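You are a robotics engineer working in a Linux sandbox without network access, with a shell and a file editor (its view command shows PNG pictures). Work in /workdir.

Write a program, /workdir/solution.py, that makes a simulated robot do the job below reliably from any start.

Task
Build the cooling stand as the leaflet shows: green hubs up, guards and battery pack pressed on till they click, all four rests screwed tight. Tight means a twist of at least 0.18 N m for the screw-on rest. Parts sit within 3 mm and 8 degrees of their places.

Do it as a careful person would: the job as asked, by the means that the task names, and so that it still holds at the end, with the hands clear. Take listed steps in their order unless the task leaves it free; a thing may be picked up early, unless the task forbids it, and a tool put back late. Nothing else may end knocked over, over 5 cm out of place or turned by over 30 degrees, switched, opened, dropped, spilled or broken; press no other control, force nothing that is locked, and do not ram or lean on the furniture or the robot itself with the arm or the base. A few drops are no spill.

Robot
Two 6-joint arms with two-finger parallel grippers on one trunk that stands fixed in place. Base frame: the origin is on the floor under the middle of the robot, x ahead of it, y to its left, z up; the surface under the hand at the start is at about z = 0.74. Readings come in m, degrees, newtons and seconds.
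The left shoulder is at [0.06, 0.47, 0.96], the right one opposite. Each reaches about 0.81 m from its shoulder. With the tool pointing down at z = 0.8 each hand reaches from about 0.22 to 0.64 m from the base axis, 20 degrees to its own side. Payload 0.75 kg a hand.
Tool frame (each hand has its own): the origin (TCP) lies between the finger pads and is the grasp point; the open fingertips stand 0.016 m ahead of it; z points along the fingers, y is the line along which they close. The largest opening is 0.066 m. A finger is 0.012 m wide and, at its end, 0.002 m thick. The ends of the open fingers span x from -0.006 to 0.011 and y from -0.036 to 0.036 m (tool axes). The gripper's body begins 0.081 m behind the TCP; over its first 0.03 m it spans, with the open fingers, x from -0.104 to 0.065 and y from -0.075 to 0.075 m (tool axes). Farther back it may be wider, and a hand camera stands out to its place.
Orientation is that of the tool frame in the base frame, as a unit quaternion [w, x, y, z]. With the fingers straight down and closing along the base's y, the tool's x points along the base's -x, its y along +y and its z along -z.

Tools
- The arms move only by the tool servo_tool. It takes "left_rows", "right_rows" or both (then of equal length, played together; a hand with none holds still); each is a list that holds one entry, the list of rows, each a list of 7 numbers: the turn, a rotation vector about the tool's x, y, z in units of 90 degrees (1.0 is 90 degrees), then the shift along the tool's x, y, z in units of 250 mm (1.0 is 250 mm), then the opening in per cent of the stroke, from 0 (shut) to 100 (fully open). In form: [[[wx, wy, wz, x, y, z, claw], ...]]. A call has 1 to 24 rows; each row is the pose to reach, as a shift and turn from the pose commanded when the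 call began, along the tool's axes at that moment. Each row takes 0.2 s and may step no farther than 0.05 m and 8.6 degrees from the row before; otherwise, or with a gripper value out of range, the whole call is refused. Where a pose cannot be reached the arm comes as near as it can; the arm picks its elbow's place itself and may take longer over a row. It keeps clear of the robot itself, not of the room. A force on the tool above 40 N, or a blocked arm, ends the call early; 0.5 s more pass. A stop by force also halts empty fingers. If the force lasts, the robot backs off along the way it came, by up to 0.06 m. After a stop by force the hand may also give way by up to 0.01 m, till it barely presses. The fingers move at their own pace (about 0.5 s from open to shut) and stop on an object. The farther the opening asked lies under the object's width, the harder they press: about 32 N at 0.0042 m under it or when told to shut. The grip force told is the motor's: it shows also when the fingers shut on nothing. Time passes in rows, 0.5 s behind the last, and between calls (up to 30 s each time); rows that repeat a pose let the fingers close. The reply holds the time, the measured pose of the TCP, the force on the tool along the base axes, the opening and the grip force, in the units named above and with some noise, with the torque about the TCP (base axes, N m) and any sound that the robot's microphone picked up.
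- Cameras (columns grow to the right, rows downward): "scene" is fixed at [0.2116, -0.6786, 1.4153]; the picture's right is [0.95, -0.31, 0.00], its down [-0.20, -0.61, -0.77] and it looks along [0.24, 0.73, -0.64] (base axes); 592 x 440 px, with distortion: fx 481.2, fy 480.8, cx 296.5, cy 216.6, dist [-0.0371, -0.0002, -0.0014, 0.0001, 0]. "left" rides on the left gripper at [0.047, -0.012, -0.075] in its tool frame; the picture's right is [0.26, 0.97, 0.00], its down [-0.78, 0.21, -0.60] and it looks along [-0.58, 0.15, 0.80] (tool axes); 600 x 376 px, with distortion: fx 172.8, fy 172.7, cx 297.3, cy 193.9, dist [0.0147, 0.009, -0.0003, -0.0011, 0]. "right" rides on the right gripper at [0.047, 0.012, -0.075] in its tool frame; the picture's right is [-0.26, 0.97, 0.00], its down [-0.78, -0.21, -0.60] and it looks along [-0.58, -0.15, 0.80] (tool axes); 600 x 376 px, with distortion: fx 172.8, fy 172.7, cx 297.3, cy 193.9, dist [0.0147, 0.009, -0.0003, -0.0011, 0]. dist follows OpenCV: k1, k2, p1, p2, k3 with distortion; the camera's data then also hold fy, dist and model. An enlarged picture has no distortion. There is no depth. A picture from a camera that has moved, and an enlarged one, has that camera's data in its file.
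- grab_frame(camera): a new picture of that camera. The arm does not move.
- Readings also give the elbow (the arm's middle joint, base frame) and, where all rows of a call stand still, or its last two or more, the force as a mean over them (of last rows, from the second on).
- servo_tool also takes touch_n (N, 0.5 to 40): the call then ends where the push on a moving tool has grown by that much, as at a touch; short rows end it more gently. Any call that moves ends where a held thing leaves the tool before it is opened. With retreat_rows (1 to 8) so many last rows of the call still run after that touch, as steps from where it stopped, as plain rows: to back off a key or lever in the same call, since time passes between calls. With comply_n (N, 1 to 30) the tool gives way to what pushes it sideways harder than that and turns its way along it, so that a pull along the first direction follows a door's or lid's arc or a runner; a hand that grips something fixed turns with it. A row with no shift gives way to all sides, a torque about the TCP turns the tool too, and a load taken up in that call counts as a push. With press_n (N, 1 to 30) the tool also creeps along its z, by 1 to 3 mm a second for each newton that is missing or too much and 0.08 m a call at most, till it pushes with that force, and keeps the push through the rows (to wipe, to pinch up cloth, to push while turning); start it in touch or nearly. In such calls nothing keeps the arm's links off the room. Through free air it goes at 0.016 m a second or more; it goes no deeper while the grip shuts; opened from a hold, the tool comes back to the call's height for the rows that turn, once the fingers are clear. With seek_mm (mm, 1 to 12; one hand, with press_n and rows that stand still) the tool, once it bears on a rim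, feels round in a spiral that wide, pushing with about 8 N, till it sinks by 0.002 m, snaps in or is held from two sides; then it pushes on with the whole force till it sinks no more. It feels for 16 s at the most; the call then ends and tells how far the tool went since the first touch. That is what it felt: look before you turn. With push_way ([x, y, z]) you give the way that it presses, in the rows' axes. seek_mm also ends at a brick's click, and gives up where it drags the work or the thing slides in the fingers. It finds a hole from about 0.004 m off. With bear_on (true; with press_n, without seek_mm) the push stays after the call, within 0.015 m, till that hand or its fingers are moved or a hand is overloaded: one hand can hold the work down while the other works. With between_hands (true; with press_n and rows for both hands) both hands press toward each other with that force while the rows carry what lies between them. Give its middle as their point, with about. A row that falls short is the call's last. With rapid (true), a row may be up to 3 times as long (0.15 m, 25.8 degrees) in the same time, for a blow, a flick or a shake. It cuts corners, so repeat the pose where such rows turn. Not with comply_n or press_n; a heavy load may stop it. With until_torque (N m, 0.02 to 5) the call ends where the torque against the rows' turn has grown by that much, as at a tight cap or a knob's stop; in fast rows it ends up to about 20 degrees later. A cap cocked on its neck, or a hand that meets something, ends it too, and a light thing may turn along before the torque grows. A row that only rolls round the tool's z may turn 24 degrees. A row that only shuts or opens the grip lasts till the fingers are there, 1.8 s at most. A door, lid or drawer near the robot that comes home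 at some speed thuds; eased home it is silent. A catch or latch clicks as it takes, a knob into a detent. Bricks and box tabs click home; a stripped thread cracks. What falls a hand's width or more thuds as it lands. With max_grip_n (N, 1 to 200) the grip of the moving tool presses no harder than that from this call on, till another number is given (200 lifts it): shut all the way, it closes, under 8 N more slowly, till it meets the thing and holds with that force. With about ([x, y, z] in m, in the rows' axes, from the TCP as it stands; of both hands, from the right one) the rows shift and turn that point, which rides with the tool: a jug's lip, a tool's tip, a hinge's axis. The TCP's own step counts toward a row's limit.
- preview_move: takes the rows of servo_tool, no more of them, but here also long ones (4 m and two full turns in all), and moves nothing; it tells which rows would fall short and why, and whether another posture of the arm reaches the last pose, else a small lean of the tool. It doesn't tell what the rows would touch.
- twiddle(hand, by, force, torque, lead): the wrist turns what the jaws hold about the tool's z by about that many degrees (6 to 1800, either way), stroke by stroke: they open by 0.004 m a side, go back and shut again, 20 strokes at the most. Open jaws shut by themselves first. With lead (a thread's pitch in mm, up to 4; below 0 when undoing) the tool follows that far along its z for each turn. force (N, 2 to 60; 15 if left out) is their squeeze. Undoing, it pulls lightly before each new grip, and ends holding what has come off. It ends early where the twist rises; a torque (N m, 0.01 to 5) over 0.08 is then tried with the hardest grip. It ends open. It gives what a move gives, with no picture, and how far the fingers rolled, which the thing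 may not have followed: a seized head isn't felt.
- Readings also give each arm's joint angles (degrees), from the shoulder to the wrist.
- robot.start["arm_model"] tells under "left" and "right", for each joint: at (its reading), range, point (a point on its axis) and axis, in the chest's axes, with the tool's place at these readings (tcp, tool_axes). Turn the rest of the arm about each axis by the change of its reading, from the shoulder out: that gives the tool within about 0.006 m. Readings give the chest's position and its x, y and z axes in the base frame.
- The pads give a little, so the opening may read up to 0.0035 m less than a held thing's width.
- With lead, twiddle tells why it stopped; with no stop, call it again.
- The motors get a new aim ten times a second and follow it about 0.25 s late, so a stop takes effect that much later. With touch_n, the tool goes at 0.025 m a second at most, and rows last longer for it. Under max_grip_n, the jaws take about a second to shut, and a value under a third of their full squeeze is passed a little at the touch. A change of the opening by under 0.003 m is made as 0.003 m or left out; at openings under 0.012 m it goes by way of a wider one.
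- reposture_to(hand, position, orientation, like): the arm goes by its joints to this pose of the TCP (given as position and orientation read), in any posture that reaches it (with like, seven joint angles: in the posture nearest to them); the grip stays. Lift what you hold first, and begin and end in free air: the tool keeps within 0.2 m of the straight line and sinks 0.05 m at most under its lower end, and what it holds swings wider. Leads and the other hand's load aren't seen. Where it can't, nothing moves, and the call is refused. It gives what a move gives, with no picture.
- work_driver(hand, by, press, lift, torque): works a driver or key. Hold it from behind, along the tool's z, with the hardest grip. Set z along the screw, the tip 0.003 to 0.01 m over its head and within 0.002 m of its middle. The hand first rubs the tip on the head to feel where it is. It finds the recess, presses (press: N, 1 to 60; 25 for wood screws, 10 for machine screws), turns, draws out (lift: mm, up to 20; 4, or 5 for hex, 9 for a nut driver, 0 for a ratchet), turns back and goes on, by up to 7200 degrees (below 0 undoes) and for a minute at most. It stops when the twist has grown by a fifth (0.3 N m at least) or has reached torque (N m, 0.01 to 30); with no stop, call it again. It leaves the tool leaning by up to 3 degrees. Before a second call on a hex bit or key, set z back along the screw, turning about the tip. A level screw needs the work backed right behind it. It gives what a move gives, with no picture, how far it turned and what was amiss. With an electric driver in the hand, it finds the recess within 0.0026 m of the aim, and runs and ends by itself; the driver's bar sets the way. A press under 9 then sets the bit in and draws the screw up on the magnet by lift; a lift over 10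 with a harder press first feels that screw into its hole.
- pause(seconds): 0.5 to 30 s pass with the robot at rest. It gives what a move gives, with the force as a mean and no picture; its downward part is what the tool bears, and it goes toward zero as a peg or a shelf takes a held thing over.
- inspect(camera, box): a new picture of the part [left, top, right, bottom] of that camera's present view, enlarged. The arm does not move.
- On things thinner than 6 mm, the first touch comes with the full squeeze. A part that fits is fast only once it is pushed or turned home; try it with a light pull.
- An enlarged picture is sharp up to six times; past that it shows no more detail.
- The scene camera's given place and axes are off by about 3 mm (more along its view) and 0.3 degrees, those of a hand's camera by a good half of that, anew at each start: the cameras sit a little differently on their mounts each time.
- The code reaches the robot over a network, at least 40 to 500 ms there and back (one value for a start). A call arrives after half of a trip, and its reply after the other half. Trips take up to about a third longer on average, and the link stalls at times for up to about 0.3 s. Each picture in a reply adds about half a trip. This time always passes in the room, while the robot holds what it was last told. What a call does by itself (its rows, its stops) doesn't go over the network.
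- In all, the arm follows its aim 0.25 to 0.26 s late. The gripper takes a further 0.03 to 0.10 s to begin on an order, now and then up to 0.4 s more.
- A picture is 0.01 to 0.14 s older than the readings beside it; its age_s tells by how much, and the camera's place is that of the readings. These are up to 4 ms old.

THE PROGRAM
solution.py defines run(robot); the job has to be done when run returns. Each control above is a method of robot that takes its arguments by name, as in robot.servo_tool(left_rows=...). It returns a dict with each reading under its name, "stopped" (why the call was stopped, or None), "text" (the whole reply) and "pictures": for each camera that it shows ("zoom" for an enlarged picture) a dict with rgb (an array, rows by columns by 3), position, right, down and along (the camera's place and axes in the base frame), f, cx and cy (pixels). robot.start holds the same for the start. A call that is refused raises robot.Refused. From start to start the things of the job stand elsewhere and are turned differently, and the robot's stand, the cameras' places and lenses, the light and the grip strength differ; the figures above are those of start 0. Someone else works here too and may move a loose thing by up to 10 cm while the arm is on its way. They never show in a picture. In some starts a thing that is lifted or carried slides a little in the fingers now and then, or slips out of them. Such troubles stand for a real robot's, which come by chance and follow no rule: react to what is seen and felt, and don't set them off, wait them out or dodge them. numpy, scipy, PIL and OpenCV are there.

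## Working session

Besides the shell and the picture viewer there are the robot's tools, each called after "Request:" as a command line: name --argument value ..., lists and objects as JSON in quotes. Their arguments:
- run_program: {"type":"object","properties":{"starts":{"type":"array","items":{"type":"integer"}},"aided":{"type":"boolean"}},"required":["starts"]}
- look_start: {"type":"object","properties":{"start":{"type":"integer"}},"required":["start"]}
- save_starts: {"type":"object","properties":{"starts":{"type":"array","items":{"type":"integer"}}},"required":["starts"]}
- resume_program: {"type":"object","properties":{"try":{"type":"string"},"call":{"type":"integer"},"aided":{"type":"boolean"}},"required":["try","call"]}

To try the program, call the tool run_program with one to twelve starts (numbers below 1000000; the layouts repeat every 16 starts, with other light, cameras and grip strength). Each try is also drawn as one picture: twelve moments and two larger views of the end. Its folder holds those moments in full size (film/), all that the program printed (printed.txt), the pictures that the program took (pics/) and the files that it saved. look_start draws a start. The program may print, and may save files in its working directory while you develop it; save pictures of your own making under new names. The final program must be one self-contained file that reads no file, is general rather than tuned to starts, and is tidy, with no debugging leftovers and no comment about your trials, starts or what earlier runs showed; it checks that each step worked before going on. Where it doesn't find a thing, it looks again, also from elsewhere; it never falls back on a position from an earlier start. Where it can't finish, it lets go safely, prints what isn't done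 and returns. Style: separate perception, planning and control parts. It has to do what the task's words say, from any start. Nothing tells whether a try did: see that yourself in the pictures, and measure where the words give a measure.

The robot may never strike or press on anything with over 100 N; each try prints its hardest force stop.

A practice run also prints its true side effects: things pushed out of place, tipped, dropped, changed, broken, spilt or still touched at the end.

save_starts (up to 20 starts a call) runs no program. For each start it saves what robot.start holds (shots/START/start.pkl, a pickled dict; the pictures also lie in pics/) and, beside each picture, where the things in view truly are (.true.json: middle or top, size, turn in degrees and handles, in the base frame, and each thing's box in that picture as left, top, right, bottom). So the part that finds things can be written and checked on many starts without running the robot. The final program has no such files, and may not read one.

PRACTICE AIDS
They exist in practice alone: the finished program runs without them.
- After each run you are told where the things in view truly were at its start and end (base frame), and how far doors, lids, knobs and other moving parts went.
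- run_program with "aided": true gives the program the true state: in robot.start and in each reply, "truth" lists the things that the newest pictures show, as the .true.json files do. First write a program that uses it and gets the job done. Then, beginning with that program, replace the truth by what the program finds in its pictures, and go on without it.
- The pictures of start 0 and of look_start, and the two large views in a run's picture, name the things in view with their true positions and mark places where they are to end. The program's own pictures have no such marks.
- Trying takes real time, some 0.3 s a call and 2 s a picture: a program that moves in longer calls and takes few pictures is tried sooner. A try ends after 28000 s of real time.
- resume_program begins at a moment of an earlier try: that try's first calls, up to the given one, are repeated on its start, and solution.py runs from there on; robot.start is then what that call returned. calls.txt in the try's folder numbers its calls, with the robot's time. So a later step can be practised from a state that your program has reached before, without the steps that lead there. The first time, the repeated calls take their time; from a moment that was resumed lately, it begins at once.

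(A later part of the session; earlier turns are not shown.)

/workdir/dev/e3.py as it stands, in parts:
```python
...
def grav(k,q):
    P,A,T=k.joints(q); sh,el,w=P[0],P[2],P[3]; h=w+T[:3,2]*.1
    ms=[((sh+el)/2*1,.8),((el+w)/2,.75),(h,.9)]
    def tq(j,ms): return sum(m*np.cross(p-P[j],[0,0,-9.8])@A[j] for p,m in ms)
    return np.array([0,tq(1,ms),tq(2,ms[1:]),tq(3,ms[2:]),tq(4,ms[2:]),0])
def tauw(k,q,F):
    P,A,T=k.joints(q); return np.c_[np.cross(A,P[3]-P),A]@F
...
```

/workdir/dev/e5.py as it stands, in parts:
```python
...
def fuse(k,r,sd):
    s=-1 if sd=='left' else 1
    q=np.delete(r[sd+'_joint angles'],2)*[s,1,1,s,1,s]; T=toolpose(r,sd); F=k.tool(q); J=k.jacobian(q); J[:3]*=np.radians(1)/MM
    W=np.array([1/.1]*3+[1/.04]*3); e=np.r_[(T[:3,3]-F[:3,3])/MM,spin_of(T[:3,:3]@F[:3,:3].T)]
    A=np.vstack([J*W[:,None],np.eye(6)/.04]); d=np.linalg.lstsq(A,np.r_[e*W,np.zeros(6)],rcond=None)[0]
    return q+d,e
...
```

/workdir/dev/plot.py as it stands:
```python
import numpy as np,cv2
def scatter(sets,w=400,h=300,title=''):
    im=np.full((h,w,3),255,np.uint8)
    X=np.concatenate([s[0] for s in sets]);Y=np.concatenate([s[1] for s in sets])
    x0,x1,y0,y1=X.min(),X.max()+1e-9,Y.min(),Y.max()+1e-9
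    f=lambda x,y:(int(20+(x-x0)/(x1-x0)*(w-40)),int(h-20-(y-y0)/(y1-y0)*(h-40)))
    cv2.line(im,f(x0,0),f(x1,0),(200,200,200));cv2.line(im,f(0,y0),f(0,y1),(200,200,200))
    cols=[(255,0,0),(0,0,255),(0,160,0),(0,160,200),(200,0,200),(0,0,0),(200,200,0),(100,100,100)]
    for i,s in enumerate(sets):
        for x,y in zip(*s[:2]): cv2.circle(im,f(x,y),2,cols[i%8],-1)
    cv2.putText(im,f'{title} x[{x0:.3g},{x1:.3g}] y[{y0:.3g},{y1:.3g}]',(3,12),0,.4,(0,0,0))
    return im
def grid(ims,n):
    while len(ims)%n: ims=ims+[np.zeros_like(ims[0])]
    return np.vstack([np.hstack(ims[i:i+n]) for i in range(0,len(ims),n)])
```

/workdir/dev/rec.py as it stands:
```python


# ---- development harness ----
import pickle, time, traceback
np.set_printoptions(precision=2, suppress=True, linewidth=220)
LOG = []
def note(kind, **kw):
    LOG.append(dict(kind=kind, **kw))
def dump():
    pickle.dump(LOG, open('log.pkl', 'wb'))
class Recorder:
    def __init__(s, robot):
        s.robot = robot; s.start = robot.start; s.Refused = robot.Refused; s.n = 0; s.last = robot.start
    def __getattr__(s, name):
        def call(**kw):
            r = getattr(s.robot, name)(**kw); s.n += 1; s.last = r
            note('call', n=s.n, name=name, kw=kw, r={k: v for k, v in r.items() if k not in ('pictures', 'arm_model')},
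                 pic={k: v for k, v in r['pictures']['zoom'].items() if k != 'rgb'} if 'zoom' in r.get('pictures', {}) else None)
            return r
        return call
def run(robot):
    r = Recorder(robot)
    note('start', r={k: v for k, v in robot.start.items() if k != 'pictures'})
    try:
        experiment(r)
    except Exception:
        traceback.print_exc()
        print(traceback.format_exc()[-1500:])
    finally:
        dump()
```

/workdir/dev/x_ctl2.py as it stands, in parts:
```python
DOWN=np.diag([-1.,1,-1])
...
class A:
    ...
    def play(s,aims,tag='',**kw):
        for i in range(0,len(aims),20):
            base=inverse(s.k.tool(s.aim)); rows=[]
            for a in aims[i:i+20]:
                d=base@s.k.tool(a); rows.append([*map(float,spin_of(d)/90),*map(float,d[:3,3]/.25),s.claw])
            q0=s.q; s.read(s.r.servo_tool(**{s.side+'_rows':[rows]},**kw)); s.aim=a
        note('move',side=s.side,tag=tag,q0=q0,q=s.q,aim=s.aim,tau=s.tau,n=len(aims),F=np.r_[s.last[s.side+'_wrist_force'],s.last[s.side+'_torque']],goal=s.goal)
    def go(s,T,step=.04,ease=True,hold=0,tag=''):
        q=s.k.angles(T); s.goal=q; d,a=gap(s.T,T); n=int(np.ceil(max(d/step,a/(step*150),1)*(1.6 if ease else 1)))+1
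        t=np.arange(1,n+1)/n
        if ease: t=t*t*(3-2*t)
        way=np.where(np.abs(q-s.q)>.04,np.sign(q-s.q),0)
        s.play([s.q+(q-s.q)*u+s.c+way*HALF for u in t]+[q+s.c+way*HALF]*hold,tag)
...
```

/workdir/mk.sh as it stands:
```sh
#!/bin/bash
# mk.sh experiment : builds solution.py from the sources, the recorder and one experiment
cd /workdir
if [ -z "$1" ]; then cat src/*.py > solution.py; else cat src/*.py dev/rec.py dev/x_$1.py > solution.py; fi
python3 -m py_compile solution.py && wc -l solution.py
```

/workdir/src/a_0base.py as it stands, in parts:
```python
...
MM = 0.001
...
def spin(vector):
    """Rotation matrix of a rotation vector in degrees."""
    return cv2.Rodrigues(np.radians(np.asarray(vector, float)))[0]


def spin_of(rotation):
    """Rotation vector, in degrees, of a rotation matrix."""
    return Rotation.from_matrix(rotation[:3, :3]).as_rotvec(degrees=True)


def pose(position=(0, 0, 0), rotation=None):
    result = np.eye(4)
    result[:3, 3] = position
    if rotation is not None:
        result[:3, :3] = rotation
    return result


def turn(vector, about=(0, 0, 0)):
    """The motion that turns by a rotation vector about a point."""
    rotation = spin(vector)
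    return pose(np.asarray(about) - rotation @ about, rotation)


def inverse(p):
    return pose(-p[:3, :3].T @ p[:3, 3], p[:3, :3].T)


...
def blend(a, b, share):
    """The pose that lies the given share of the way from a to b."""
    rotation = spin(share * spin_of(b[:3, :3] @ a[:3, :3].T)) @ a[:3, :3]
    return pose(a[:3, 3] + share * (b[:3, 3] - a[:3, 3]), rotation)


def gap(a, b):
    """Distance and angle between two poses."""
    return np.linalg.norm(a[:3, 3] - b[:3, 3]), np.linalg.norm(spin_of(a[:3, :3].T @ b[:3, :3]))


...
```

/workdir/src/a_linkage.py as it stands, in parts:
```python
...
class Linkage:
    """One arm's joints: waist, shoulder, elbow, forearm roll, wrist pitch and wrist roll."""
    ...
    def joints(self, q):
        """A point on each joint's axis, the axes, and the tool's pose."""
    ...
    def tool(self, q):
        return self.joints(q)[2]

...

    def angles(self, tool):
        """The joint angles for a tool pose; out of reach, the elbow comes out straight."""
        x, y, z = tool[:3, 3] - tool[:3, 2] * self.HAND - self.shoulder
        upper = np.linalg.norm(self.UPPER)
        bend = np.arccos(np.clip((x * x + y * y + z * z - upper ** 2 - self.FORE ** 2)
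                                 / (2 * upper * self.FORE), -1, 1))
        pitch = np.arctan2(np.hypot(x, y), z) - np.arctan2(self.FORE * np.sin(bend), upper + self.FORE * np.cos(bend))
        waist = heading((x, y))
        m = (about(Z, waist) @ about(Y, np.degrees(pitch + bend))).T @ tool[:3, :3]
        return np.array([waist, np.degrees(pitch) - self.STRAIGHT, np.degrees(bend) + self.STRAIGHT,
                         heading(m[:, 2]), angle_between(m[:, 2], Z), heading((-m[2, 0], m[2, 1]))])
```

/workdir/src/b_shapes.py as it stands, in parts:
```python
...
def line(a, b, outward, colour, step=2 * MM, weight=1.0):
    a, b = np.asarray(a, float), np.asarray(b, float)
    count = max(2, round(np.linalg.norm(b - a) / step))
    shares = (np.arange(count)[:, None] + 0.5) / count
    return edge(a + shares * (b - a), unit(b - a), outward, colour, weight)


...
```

View /workdir/pics/m.png

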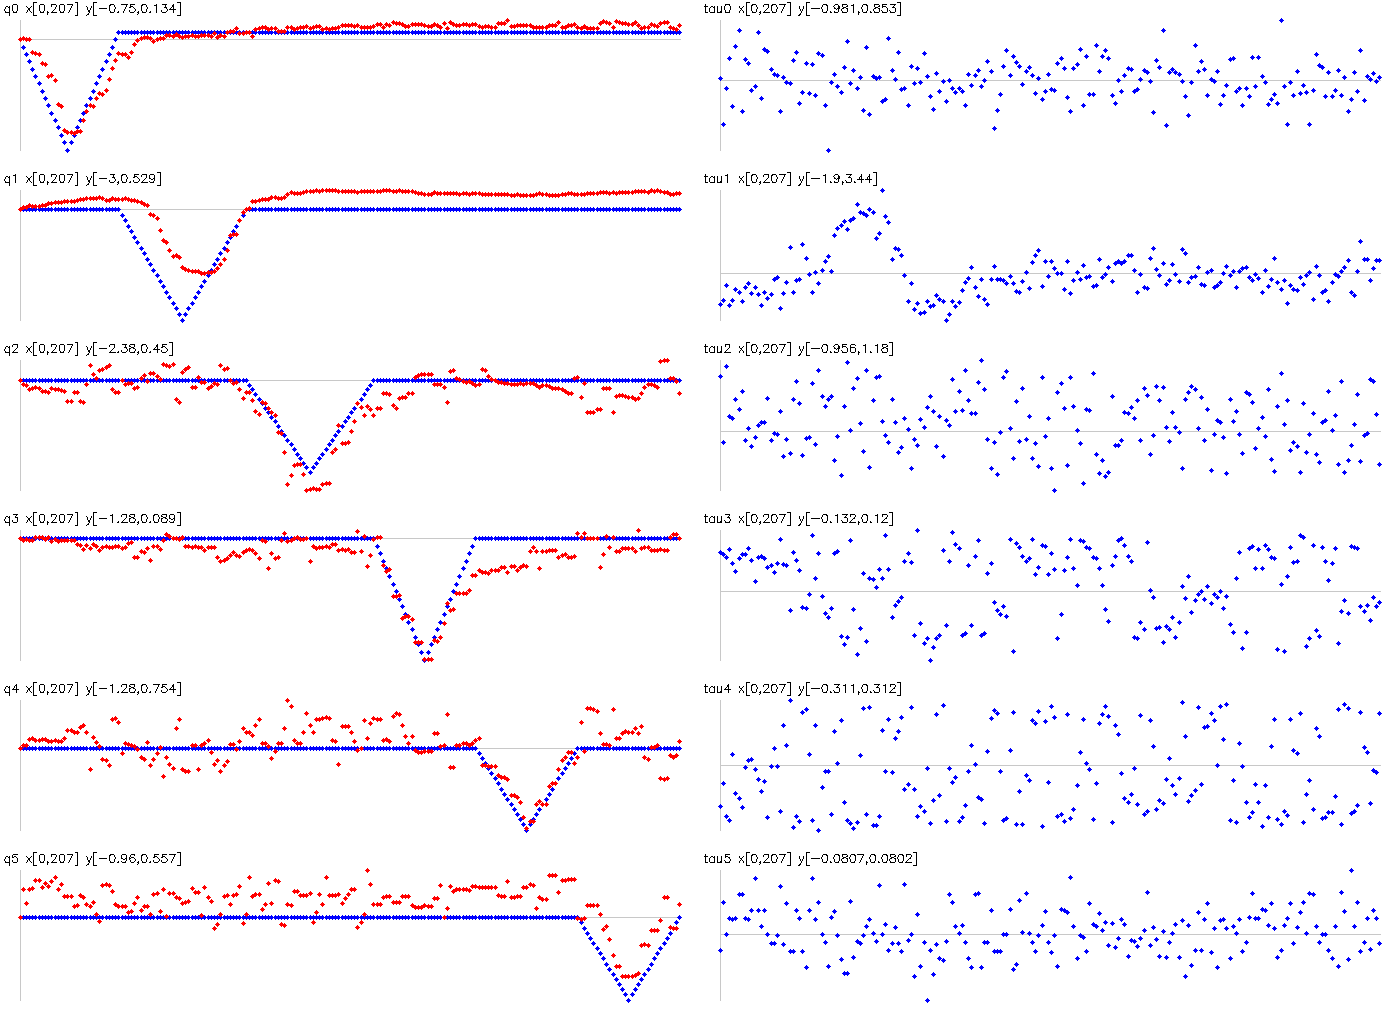

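```bash
cd /workdir/dev; cat > e9.py <<'EOF'
from e5 import *
import plot
ims=[[],[]]
for c,run in enumerate(('010','011')):
  L=pickle.load(open(f'../runs/{run}_start1/log.pkl','rb')); sd='left'
  k=Linkage(L[0]['r'],sd); M=[]
  for e in L:
    if e['kind']=='call': r=e['r']
    if e['kind']=='move' and e['tag'][0]=='j': M.append((k.tool(e['aim']),k.tool(fuse(k,r,sd)[0])))
  f=lambda T,T0: np.r_[(T[:3,3]-T0[:3,3])/MM,spin_of(T[:3,:3]@T0[:3,:3].T)]
  A=np.array([f(a,M[0][0]) for a,b in M]);Q=np.array([f(b,M[0][1]) for a,b in M]); t=np.arange(len(M))
  for j in range(6): ims[c].append(plot.scatter([(t,A[:,j]),(t,Q[:,j])],700,170,'x y z rx ry rz'.split()[j]))
  if c==0: print(np.c_[A,Q][176:208])
cv2.imwrite('../pics/m.png',np.hstack([np.vstack(i) for i in ims]))
EOF
python3 e9.py| sed 's/  */ /g'
```

```text
[[ 0.28 0.39 0. 0. 0. 0.11 1.08 0.11 -5.8 -0.03 -0.05 0.04]
 [ 0.28 0.39 0. 0. 0. 0.17 1.07 0.02 -5.7 -0.04 -0.06 0.03]
 [ 0.28 0.39 0. 0. 0. 0.23 1.96 -0.47 -3.2 -0.07 -0.16 0.03]
 [ 0.28 0.39 0. 0. 0. 0.29 2.03 -0.54 -3.11 -0.09 -0.18 0.03]
 [ 0.28 0.39 0. 0. 0. 0.35 2.07 -0.51 -2.98 -0.07 -0.17 0.03]
 [ 0.28 0.39 0. 0. 0. 0.41 1.86 -1.1 -2.99 -0.27 -0.07 0.28]
 [ 0.28 0.39 0. 0. 0. 0.47 2.19 -0.68 -3.08 -0.18 -0.14 0.44]
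 [ 0.28 0.39 0. 0. 0. 0.53 2.25 -0.69 -3.08 -0.17 -0.16 0.49]
 [ 0.28 0.39 0. 0. 0. 0.59 2.12 -0.66 -3.18 -0.17 -0.15 0.49]
 [ 0.28 0.39 0. 0. 0. 0.65 2.13 -0.57 -3.27 -0.16 -0.14 0.49]
 [ 0.28 0.39 0. 0. 0. 0.71 2.13 -0.57 -3.27 -0.16 -0.14 0.49]
 [ 0.28 0.39 0. 0. 0. 0.77 2.23 -0.67 -2.77 -0.16 -0.14 0.49]
 [ 0.28 0.39 0. 0. 0. 0.83 2.29 -0.68 -2.67 -0.16 -0.16 0.53]
 [ 0.28 0.39 0. 0. 0. 0.89 2.2 -0.83 -1.77 -0.06 -0.1 0.83]
 [ 0.28 0.39 0. 0. 0. 0.95 2.25 -0.91 -1.76 -0.1 -0.09 0.85]
 [ 0.28 0.39 0. 0. 0. 1.01 2.38 -1.02 -1.65 -0.11 -0.14 0.84]
 [ 0.28 0.39 0. 0. 0. 0.95 2.44 -1.06 -1.64 -0.1 -0.13 0.84]
 [ 0.28 0.39 0. 0. 0. 0.89 2.5 -1.13 -1.63 -0.11 -0.15 0.84]
 [ 0.28 0.39 0. 0. 0. 0.83 2.52 -1.23 -1.69 -0.11 -0.15 0.83]
 [ 0.28 0.39 0. 0. 0. 0.77 2.6 -1.22 -1.69 -0.12 -0.16 0.83]
 [ 0.28 0.39 0. 0. 0. 0.71 2.65 -1.28 -1.62 -0.14 -0.12 0.85]
 [ 0.28 0.39 0. 0. 0. 0.65 2.64 -1.36 -1.62 -0.15 -0.12 0.84]
 [ 0.28 0.39 0. 0. 0. 0.59 2.64 -1.36 -1.62 -0.15 -0.12 0.84]
 [ 0.28 0.39 0. 0. 0. 0.53 2.64 -1.36 -1.71 -0.14 -0.12 0.84]
 [ 0.28 0.39 0. 0. 0. 0.47 2.64 -1.36 -1.81 -0.14 -0.11 0.84]
 [ 0.28 0.39 0. 0. 0. 0.41 3.32 -1.03 -1.84 -0.06 -0.35 0.6 ]
 [ 0.28 0.39 0. 0. 0. 0.35 3.18 -1.01 -2.05 -0.06 -0.3 0.61]
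 [ 0.28 0.39 0. 0. 0. 0.29 3.17 -0.95 -2.05 -0.05 -0.3 0.55]
 [ 0.28 0.39 0. 0. 0. 0.23 3.1 -0.96 -2.15 -0.04 -0.29 0.54]
 [ 0.28 0.39 0. 0. 0. 0.17 3.03 -0.89 -2.87 -0.05 -0.31 0.54]
 [ 0.28 0.39 0. 0. 0. 0.11 2.89 -0.85 -2.97 -0.05 -0.3 0.54]
 [ 0.28 0.39 0. 0. -0. 0.05 2.82 -0.87 -3.06 -0.04 -0.29 0.54]]
```

View /workdir/pics/m.png

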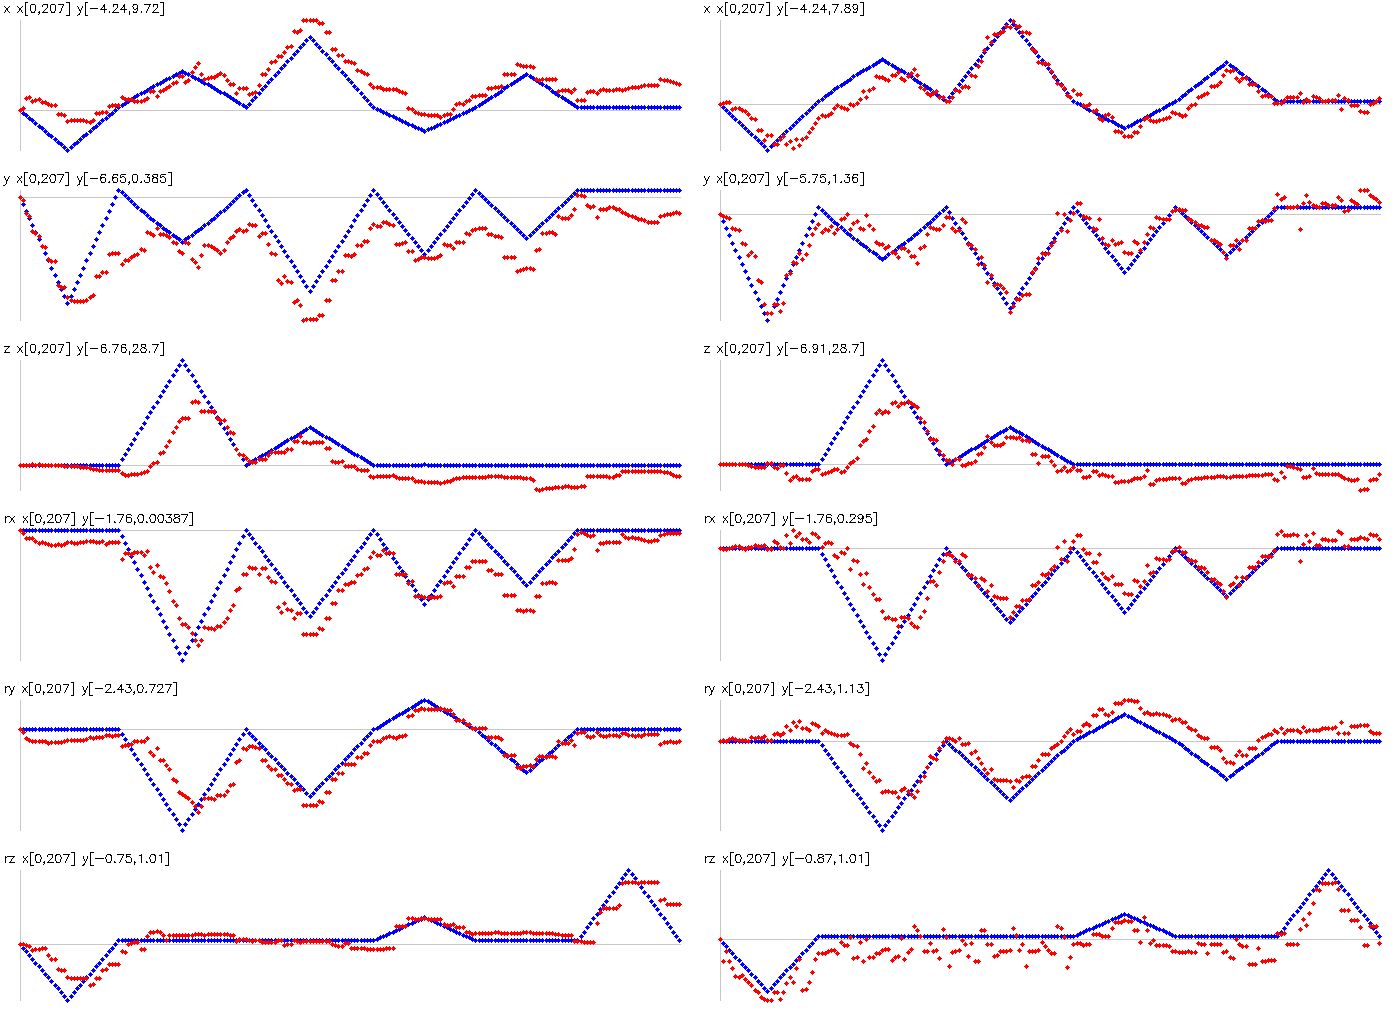

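```bash
cd /workdir/dev; cat > e10.py <<'EOF'
from e5 import *
import plot
ims=[[],[]]
KP=np.array([250,135,150,28,60,30])
for c,run in enumerate(('010','011')):
  L=pickle.load(open(f'../runs/{run}_start1/log.pkl','rb')); sd='left'
  k=Linkage(L[0]['r'],sd); M=[]
  for e in L:
    if e['kind']=='call': r=e['r']
    if e['kind']=='move' and e['tag'][0]=='j': q=fuse(k,r,sd)[0]; M.append((e['aim'],q-np.degrees(tauw(k,q,e['F'])/KP)))
  f=lambda T,T0: np.r_[(T[:3,3]-T0[:3,3])/MM,spin_of(T[:3,:3]@T0[:3,:3].T)]
  E=np.array([b-a for a,b in M]); E-=E.mean(0); t=np.arange(len(M))
  C=np.array([f(k.tool(a+e),k.tool(a)) for (a,b),e in zip(M,E)])
  print(E.std(0),C.std(0)); print(np.corrcoef(E.T)); print('auto',[(np.corrcoef(E[1:,j],E[:-1,j])[0,1]).round(2) for j in range(6)])
  for j in range(6): ims[c].append(plot.scatter([(t,E[:,j])],700,170,'target-aim %d'%j))
cv2.imwrite('../pics/m.png',np.hstack([np.vstack(i) for i in ims]))
EOF
python3 e10.py| sed 's/  */ /g'
```

```text
[0.09 0.24 0.36 0.16 0.35 0.13] [0.84 0.86 1.56 0.21 0.25 0.15]
[[ 1. 0.11 -0.15 -0.1 0.16 0.07]
 [ 0.11 1. -0.74 0.05 0.76 -0.08]
 [-0.15 -0.74 1. -0.12 -0.91 0.05]
 [-0.1 0.05 -0.12 1. 0.08 -0.13]
 [ 0.16 0.76 -0.91 0.08 1. -0.05]
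 [ 0.07 -0.08 0.05 -0.13 -0.05 1. ]]
auto [np.float64(0.49), np.float64(0.48), np.float64(0.71), np.float64(0.67), np.float64(0.62), np.float64(0.8)]
[0.09 0.22 0.32 0.17 0.32 0.13] [0.82 0.87 1.44 0.2 0.26 0.14]
[[ 1. 0.1 -0.02 -0.09 0. 0.26]
 [ 0.1 1. -0.73 -0.09 0.78 -0.13]
 [-0.02 -0.73 1. 0.05 -0.9 0.19]
 [-0.09 -0.09 0.05 1. -0.1 -0.22]
 [ 0. 0.78 -0.9 -0.1 1. -0.2 ]
 [ 0.26 -0.13 0.19 -0.22 -0.2 1. ]]
auto [np.float64(0.43), np.float64(0.28), np.float64(0.4), np.float64(0.28), np.float64(0.28), np.float64(0.39)]
```

View /workdir/pics/m.png

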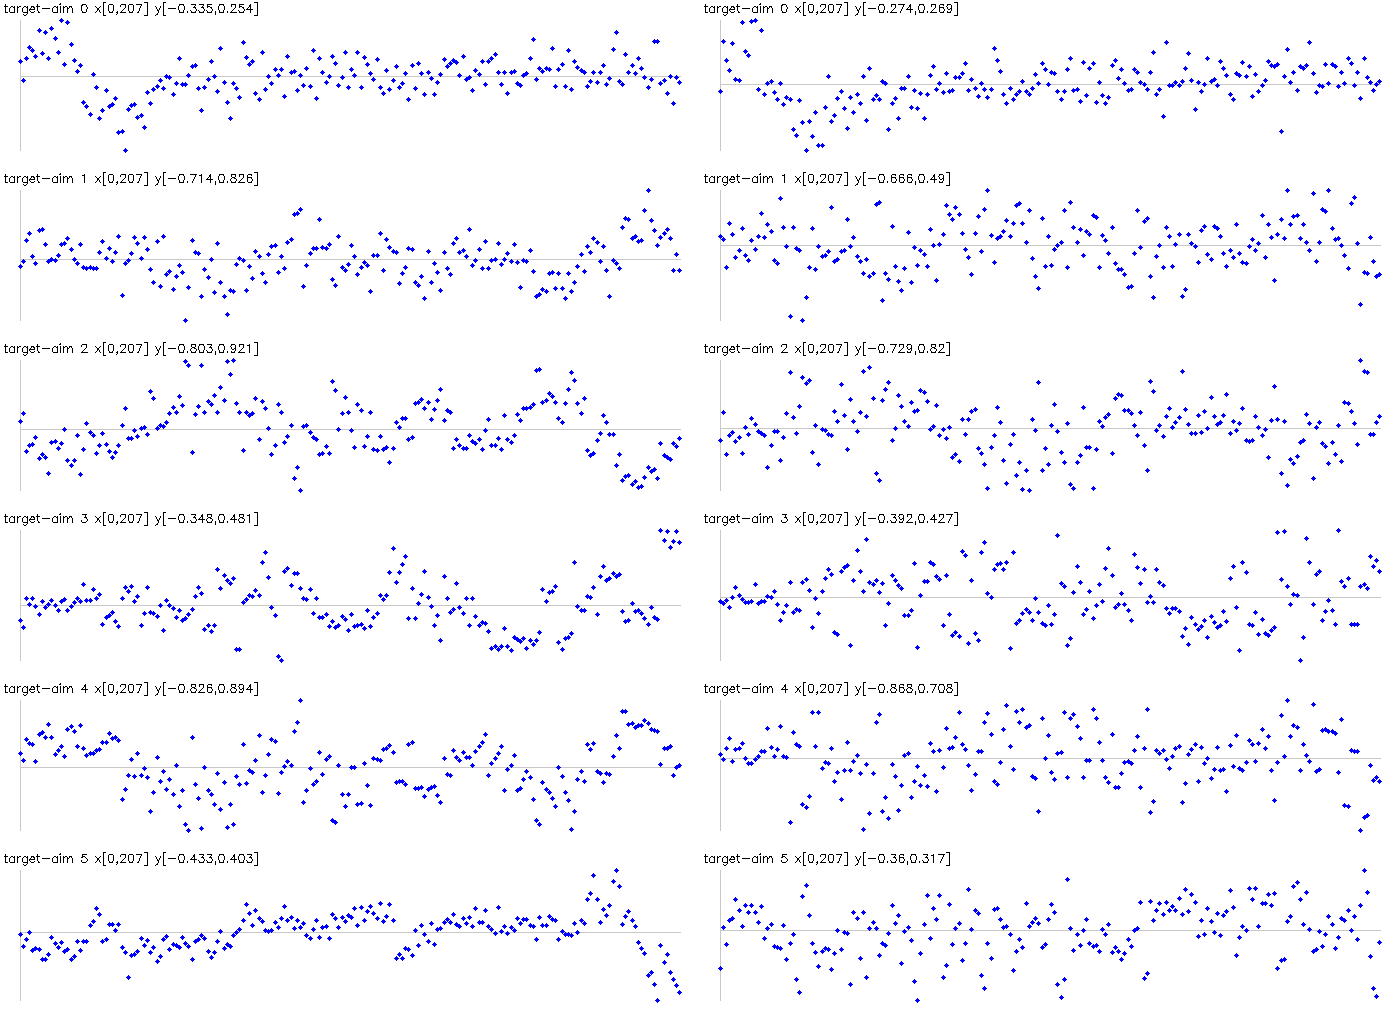

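```bash
cd /workdir/dev; cat > e11.py <<'EOF'
from e5 import *
import plot
sets=[[] for _ in range(6)]
for s in range(4):
  L=pickle.load(open(f'../runs/009_start{s}/log.pkl','rb'))
  for sd in('left','right'):
    k=Linkage(L[0]['r'],sd); M=[]
    for e in L:
        if e['kind']=='call': r=e['r']
        if e['kind']=='move' and e['side']==sd: q,d=fuse(k,r,sd); M.append({**e,'q':q})
    Q=np.array([e['q'] for e in M]); T=np.array([tauw(k,e['q'],e['F']) for e in M]); G=np.array([grav(k,q) for q in Q])
    W=np.diff(Q,axis=0,prepend=Q[:1]); W=np.where(abs(W)>[.3,.5,1,.8,1.2,.6],np.sign(W),0)*np.array([e['tag'] in('small','up','down') for e in M])[:,None]
    for j in range(6): sets[j].append((G[W[:,j]!=0,j]+(np.random.rand((W[:,j]!=0).sum()) if j in(0,5) else 0),T[W[:,j]!=0,j]))
    print(s,sd,'+',np.array([np.median(T[W[:,j]>0,j]) for j in range(6)]),'-',np.array([np.median(T[W[:,j]<0,j]) for j in range(6)]))
cv2.imwrite('../pics/m.png',plot.grid([plot.scatter(s,450,330,'tau%d vs G'%j) for j,s in enumerate(sets)],3))
EOF
python3 e11.py| sed 's/  */ /g'
```

```text
0 left + [-0.07 -0.8 -0.02 -0.07 -0.21 -0.03] - [ 0.14 2.17 1.11 0.07 0.26 -0. ]
0 right + [-0.24 -1.01 -0.28 -0.08 -0.23 0.01] - [0.01 2.29 0.67 0.08 0.21 0.01]
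1 left + [-0.12 -0.8 0.21 -0.1 -0.15 -0. ] - [ 0.24 2.09 0.62 0.09 0.23 -0.01]
1 right + [-0.04 -0.91 -0.48 -0.06 -0.21 0.01] - [0.06 2.09 1.02 0.08 0.15 0.01]
2 left + [ 0.06 -0.84 -0.7 -0.09 -0.23 -0.03] - [ 0.13 2.32 0.96 0.07 0.26 -0.01]
2 right + [-0.13 -0.87 -0.46 -0.07 -0.24 0.02] - [0.04 2.05 0.84 0.06 0.26 0. ]
3 left + [-0.15 -0.68 -0.51 -0.07 -0.19 -0.01] - [0.07 2.55 1.01 0.06 0.24 0.01]
3 right + [-0.26 -1.02 -0.39 -0.07 -0.19 -0. ] - [ 0.14 2.14 0.47 0.07 0.26 -0.01]
```

View /workdir/pics/m.png

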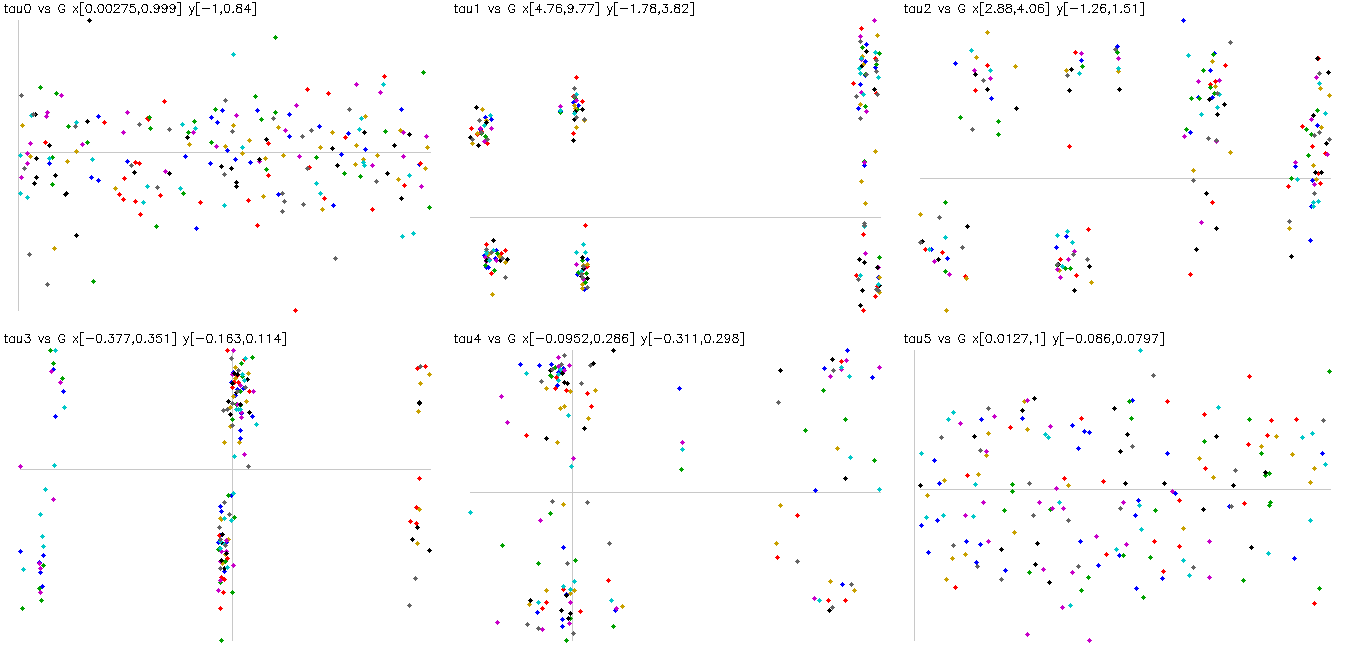

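```bash
cd /workdir; sed -n '1,/^def experiment/p' dev/x_ctl.py | head -n -1 > dev/x_ctl2.py; cat >> dev/x_ctl2.py <<'EOF'
def experiment(robot):
    a=A(robot,'left')
    a.go(pose((.50,.15,.86),DOWN),.025,tag='big')
    T=a.k.tool(a.aim)
    for i in range(15): a.play([a.aim],tag='j')
    for d,n in ((X*.25*MM,24),(Y*.25*MM,24),(Z*1*MM,24)):
        for sg in (-1,1):
            for i in range(n):
                T=pose(d*sg)@T; a.play([a.k.angles(T)],tag='j')
    for i in range(10): a.play([a.aim],tag='j')
    for i in range(20): a.play([a.k.angles(pose(X*5*MM)@T),a.k.angles(T),a.k.angles(T)],tag='j')
    for i in range(20): a.play([a.k.angles(T@turn(Z*3)),a.k.angles(T),a.k.angles(T)],tag='j')
EOF
./mk.sh ctl2
```

```text
592 solution.py
```

Request:
run_program --starts '[1]' --aided true

```text
start 1: the program ran to its end; ended at 231 s after 211 calls; force stops 0; side effects: none; picture: runs/012_start1/film.png
truly, at the start (base frame, m): stand plate middle [0.525, 0.05, 0.784], turned -90.0 degrees; dust filter middle [0.578, 0.314, 0.756], turned 148.0 degrees; quiet case fan middle [0.371, 0.346, 0.759], turned -10.0 degrees; dust filter middle [0.38, 0.05, 0.756], turned -90.0 degrees; quiet case fan middle [0.495, 0.279, 0.759], turned -69.0 degrees; dust filter middle [0.38, -0.045, 0.756], turned -90.0 degrees; quiet case fan middle [0.572, 0.454, 0.758], turned -180.0 degrees; spacer post middle [0.676, -0.257, 0.759], turned 96.0 degrees; spacer post middle [0.52, -0.254, 0.771], turned 101.0 degrees; spacer post middle [0.457, -0.193, 0.771], turned 124.0 degrees; spacer post middle [0.381, -0.265, 0.771], turned -28.0 degrees; finger guard middle [0.36, 0.419, 0.756], turned -84.0 degrees; finger guard middle [0.473, 0.365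, 0.756], turned -12.0 degrees; finger guard middle [0.353, 0.498, 0.744], turned 21.0 degrees; screw-on rest middle [0.361, -0.124, 0.76], turned -100.0 degrees; screw-on rest middle [0.519, -0.164, 0.76], turned -40.0 degrees
truly, at the end (base frame, m): stand plate middle [0.525, 0.05, 0.784], turned -90.0 degrees; dust filter middle [0.578, 0.314, 0.756], turned 148.0 degrees; quiet case fan middle [0.371, 0.346, 0.759], turned -10.0 degrees; dust filter middle [0.38, 0.05, 0.756], turned -90.0 degrees; quiet case fan middle [0.495, 0.279, 0.759], turned -69.0 degrees; dust filter middle [0.38, -0.045, 0.756], turned -90.0 degrees; quiet case fan middle [0.572, 0.454, 0.758], turned -180.0 degrees; spacer post middle [0.676, -0.257, 0.759], turned 96.0 degrees; spacer post middle [0.52, -0.254, 0.771], turned 101.0 degrees; spacer post middle [0.457, -0.193, 0.771], turned 124.0 degrees; spacer post middle [0.381, -0.265, 0.771], turned -28.0 degrees; finger guard middle [0.36, 0.419, 0.756], turned -84.0 degrees; finger guard middle [0.473, 0.365, 0.756], turned -12.0 degrees; finger guard middle [0.353, 0.498, 0.744], turned 21.0 degrees; screw-on rest middle [0.361, -0.124, 0.76], turned -100.0 degrees; screw-on rest middle [0.519, -0.164, 0.76], turned -40.0 degrees
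```

```bash
cd /workdir/dev; cat > e12.py <<'EOF'
from e5 import *
import plot
ims=[[],[],[]]
L=pickle.load(open(f'../runs/012_start1/log.pkl','rb')); sd='left'
k=Linkage(L[0]['r'],sd); M=[];T=[];QQ=[]
for e in L:
    if e['kind']=='call': r=e['r']
    if e['kind']=='move' and e['tag'][0]=='j': q=fuse(k,r,sd)[0]; M.append((k.tool(e['aim']),k.tool(q))); T.append(tauw(k,q,e['F'])); QQ.append(e['aim']-q)
f=lambda T,T0: np.r_[(T[:3,3]-T0[:3,3])/MM,spin_of(T[:3,:3]@T0[:3,:3].T)]
A=np.array([f(a,M[0][0]) for a,b in M]);Q=np.array([f(b,M[0][1]) for a,b in M]); t=np.arange(len(M)); T=np.array(T); QQ=np.array(QQ)
for j in range(6):
    ims[0].append(plot.scatter([(t,A[:,j]),(t,Q[:,j])],520,160,'x y z rx ry rz'.split()[j])); ims[1].append(plot.scatter([(t,T[:,j])],520,160,'tau%d'%j)); ims[2].append(plot.scatter([(t,QQ[:,j])],520,160,'lead%d'%j))
cv2.imwrite('../pics/m.png',np.hstack([np.vstack(i) for i in ims]))
EOF
python3 e12.py
```

```text
(no output)
```

View /workdir/pics/m.png

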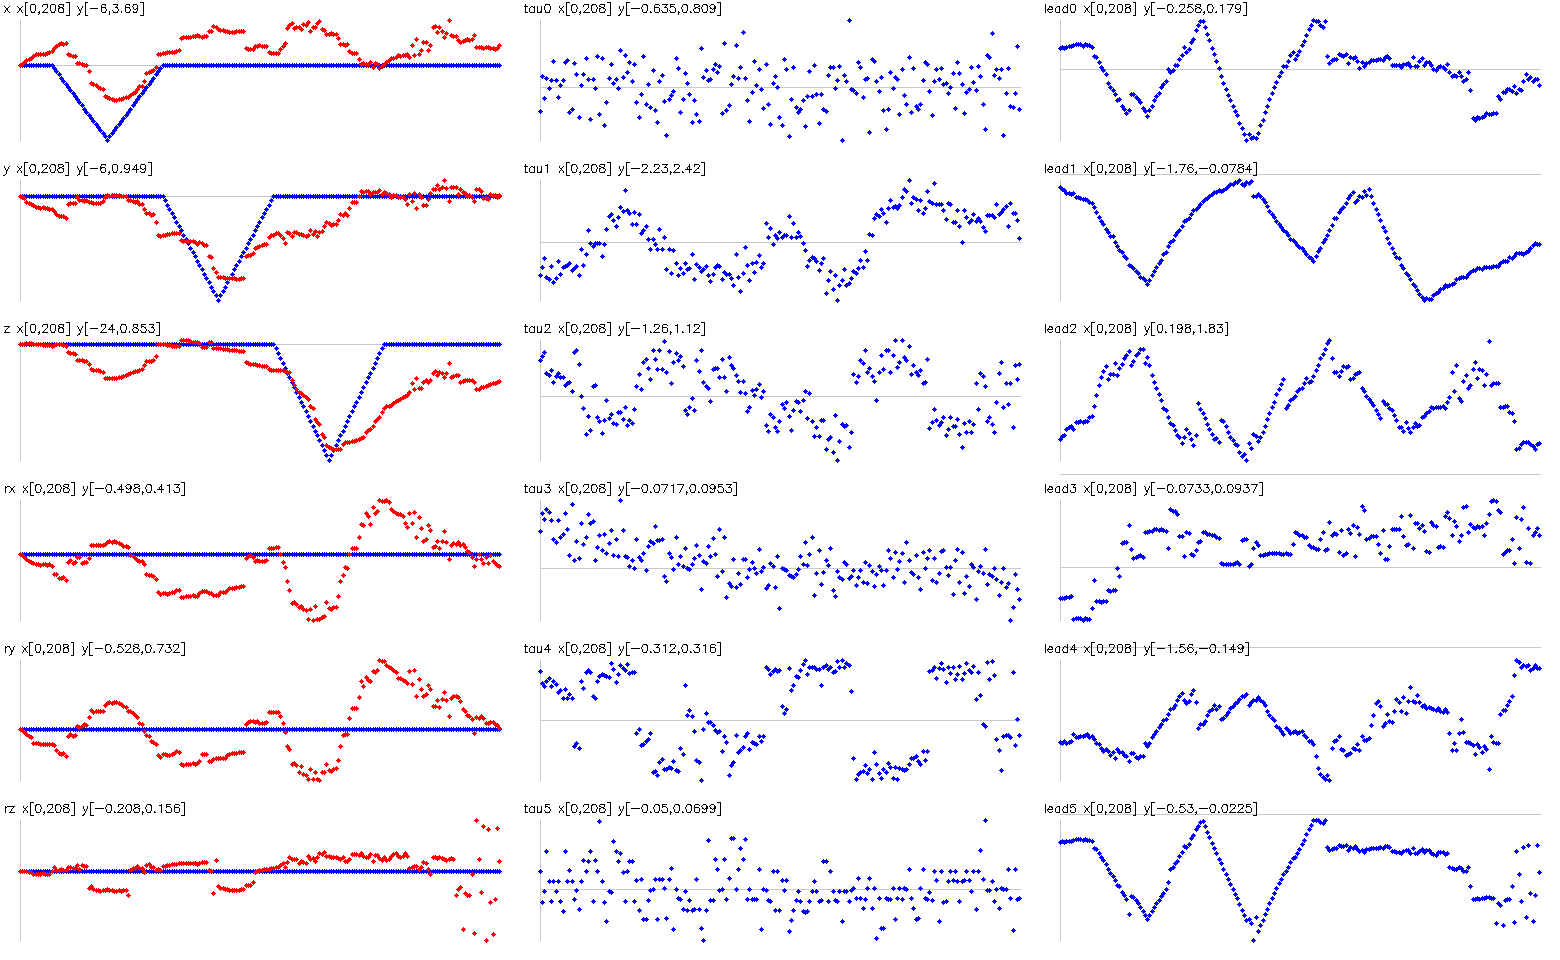

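```bash
cd /workdir; python3 - <<'EOF'
s=open('src/a_linkage.py').read()
s=s.replace('''    def angles(self, tool):''','''    def weight(self, q):
        """The torque of the arm's own weight about each joint."""
        points, axes, tool = self.joints(q)
        shoulder, elbow, wrist = points[1:4]
        links = (((shoulder + elbow) / 2, 7.8, 2), ((elbow + wrist) / 2, 7.3, 3), ((wrist + tool[:3, 3]) / 2, 8.8, 6))
        return sum((np.cross(middle - points, -newtons * Z) * axes).sum(axis=1) * (np.arange(6) < carriers)
                   for middle, newtons, carriers in links)

    def angles(self, tool):''')
open('src/a_linkage.py','w').write(s)
EOF
cat > src/m_arm.py <<'EOF'


# ======================================================================================
# Control: one arm
# ======================================================================================

class Arm:
    """Drives one arm by its joints, making up for their softness and friction.

    A soft joint comes to rest short of its aim, by its friction and load over its stiffness, so
    each row leads the wanted angle by that much. The robot doesn't tell the pose it was last
    commanded, from which the rows count; it is estimated from the readings.
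    """

    STIFFNESS = np.array([45, 135, 150, 25, 50, 10]) * np.pi / 180          # N m for a degree
    SAG = np.array([0, 0.11, 0.11, 0.35, 0.35, 0])                          # degrees for a N m of weight
    DRAG = np.array([0.15, 0.15, 0.38, 0.2, 0.27, 0.15])                    # degrees
    LIFT_DRAG, SINK_DRAG = 0.12, 0.042                                      # the shoulder's, for a N m
    TORQUE_NOISE = np.array([0.3, 0.3, 0.2, 0.03, 0.04, 0.03])              # N m
    JITTER = np.array([0.06, 0.17, 0.3, 0.15, 0.3, 0.13])                   # degrees, of the motors' aims
    STROKE = 0.0665
    ROWS = 20

    def __init__(self, robot, side):
        self.robot, self.side = robot, side
        self.linkage = Linkage(robot.start, side)
        self.offsets = np.zeros(6)             # true joint angles less the read ones
        self.claw = 100.0
        self.read(robot.start)
        self.aim = self.q + self.lead(self.q, np.zeros(6))

    def read(self, reply):
        def value(name):
            return np.asarray(reply[f"{self.side}_{name}"], float)
        self.reply = reply
        self.read_tool = pose(value("position"), Rotation.from_quat(np.roll(value("orientation"), -1)).as_matrix())
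        # The joints and the pose are both rounded; together they tell the angles more finely.
        mirror = -1 if self.side == "left" else 1
        q = np.delete(value("joint angles"), 2) * [mirror, 1, 1, mirror, 1, mirror]
        points, axes, tool = self.linkage.joints(q)
        miss = np.r_[(self.read_tool[:3, 3] - tool[:3, 3]) / (2.5 * MM), spin_of(self.read_tool @ inverse(tool))]
        jacobian = self.linkage.jacobian(q) * np.repeat([np.radians(1) / (2.5 * MM), 1], 3)[:, None]
        self.q = q + np.linalg.solve(jacobian.T @ jacobian + np.eye(6), jacobian.T @ miss)
        self.force, self.torque = value("wrist_force"), value("torque")
        self.strain = -np.c_[np.cross(axes, points[3] - points), axes] @ np.r_[self.force, self.torque]
        self.opening = float(value("opening"))

    @property
    def tool(self):
        """Where the tool truly is."""
        return self.linkage.tool(self.q + self.offsets)

    def lead(self, q, way):
        """How far ahead of its angle each joint's aim must lie, when it moves that way (-1 to 1)."""
        weight = self.linkage.weight(q)
        drag = self.DRAG.copy()
        drag[1] += abs(weight[1]) * (self.LIFT_DRAG if way[1] < 0 else self.SINK_DRAG)
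        return drag * way - self.SAG * weight

    def estimate_aim(self, moved, trust, free):
        """Bring the commanded pose in line with the readings."""
        implied = self.q + self.lead(self.q, np.zeros(6)) + self.strain / self.STIFFNESS
        doubt = (self.TORQUE_NOISE / self.STIFFNESS) ** 2
        if free:
            way = np.sign(moved) * (np.abs(moved) > 2 * self.JITTER)
            by_drag = self.q + self.lead(self.q, way)
            drag_doubt = np.where(way == 0, self.lead(self.q, np.ones(6)) - self.lead(self.q, -np.ones(6)),
                                  0.5 * self.DRAG + 0.1) ** 2 / 4
            implied = (implied * drag_doubt + by_drag * doubt) / (doubt + drag_doubt)
        self.aim = self.aim + (implied - self.aim) * trust

    def play(self, aims, free=True, **options):
        """Send joint aims as rows. Tells why the robot stopped early, if it did."""
        for first in range(0, len(aims), self.ROWS):
            chunk = aims[first:first + self.ROWS]
            origin = inverse(self.linkage.tool(self.aim))
            steps = [origin @ self.linkage.tool(aim) for aim in chunk]
            rows = [np.r_[spin_of(step) / 90, step[:3, 3] / 0.25, self.claw].tolist() for step in steps]
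            before = self.q
            self.read(self.robot.servo_tool(**{f"{self.side}_rows": [rows]}, **options))
            self.aim = chunk[-1]
            if self.reply["stopped"]:
                self.estimate_aim(None, 1.0, False)
                return self.reply["stopped"]
            self.estimate_aim(self.q - before, self.TRUST, free)
        return None

    TRUST = 0.5

    def follow(self, path, speed, **options):
        """Go through true joint angles, easing in and out; speed is the TCP's, in m for a row."""
        knots = np.vstack([self.q, np.asarray(path) - self.offsets])
        lengths = [max(distance, angle * 0.006, np.abs(b - a).max() * 0.003, 1e-9) for a, b in zip(knots, knots[1:])
                   for distance, angle in [gap(self.linkage.tool(a), self.linkage.tool(b))]]
        marks = np.r_[0, np.cumsum(lengths)]
        count = int(np.ceil(1.5 * marks[-1] / speed)) + 1
        shares = np.linspace(0, 1, count + 1)
        along = marks[-1] * shares ** 2 * (3 - 2 * shares)
        wanted = np.array([np.interp(along, marks, column) for column in knots.T]).T
        segments = np.clip(np.searchsorted(marks, along[1:]) - 1, 0, len(lengths) - 1)
        ways = np.clip(np.diff(knots, axis=0)[segments] / (0.3 * self.DRAG), -1, 1)
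        return self.play([q + self.lead(q, way) for q, way in zip(wanted[1:], ways)], **options)

    def go(self, tool, speed=0.035, **options):
        """Go to a true tool pose along a straight line."""
        start = self.tool
        distance, angle = gap(start, tool)
        count = int(max(distance / 0.02, angle / 8)) + 1
        return self.follow([self.linkage.angles(blend(start, tool, (i + 1) / count)) for i in range(count)],
                           speed, **options)
EOF
cat > dev/x_glide.py <<'EOF'
DOWN=np.diag([-1.,1,-1])
def experiment(robot):
    rng=np.random.default_rng(1)
    for side,sg in (('left',1),('right',-1)):
        a=Arm(robot,side)
        for trust in (.25,.5,.8):
          a.TRUST=trust
          for b,base in enumerate((pose((.40,.25*sg,.83),DOWN),pose((.50,.13*sg,.83),DOWN),pose((.54,.03*sg,.84),spin([0,-35,0])@DOWN))):
            off=np.r_[rng.normal(0,2*MM,2),0]
            for i,h in enumerate((35,18,10,5,2,2,-8,-25,30)):
                if i==1: base=pose(off)@base
                T=pose(Z*h*MM)@base; a.go(T,.035 if i in(0,8) else .006)
                note('res',side=side,trust=trust,b=b,i=i,err=np.r_[(a.tool[:3,3]-T[:3,3])/MM,spin_of(a.tool@inverse(T))],dq=a.q-a.linkage.angles(T),t=a.reply['clock'])
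        a.go(pose((.3,.5*sg,.97),DOWN))
EOF
./mk.sh glide
cat > dev/e13.py <<'EOF'
from load import *
R=[e for f in glob.glob(f'../runs/{sys.argv[1]}_start*/log.pkl') for e in pickle.load(open(f,'rb')) if e['kind']=='res']
for key in ('trust','b'):
  for v in sorted({e[key] for e in R}):
    print(key,v)
    for nm,f in (('xy',lambda e:np.hypot(*e['err'][:2])),('z',lambda e:e['err'][2]),('ang',lambda e:np.linalg.norm(e['err'][3:]))):
        print('  ',nm,np.array([np.sqrt(np.mean([f(e)**2 for e in R if e[key]==v and e['i']==i])) for i in range(9)]))
for i in range(9): print(i,np.mean([e['dq'] for e in R if e['i']==i],0),np.std([e['dq'] for e in R if e['i']==i],0))
EOF
```

```text
689 solution.py
```

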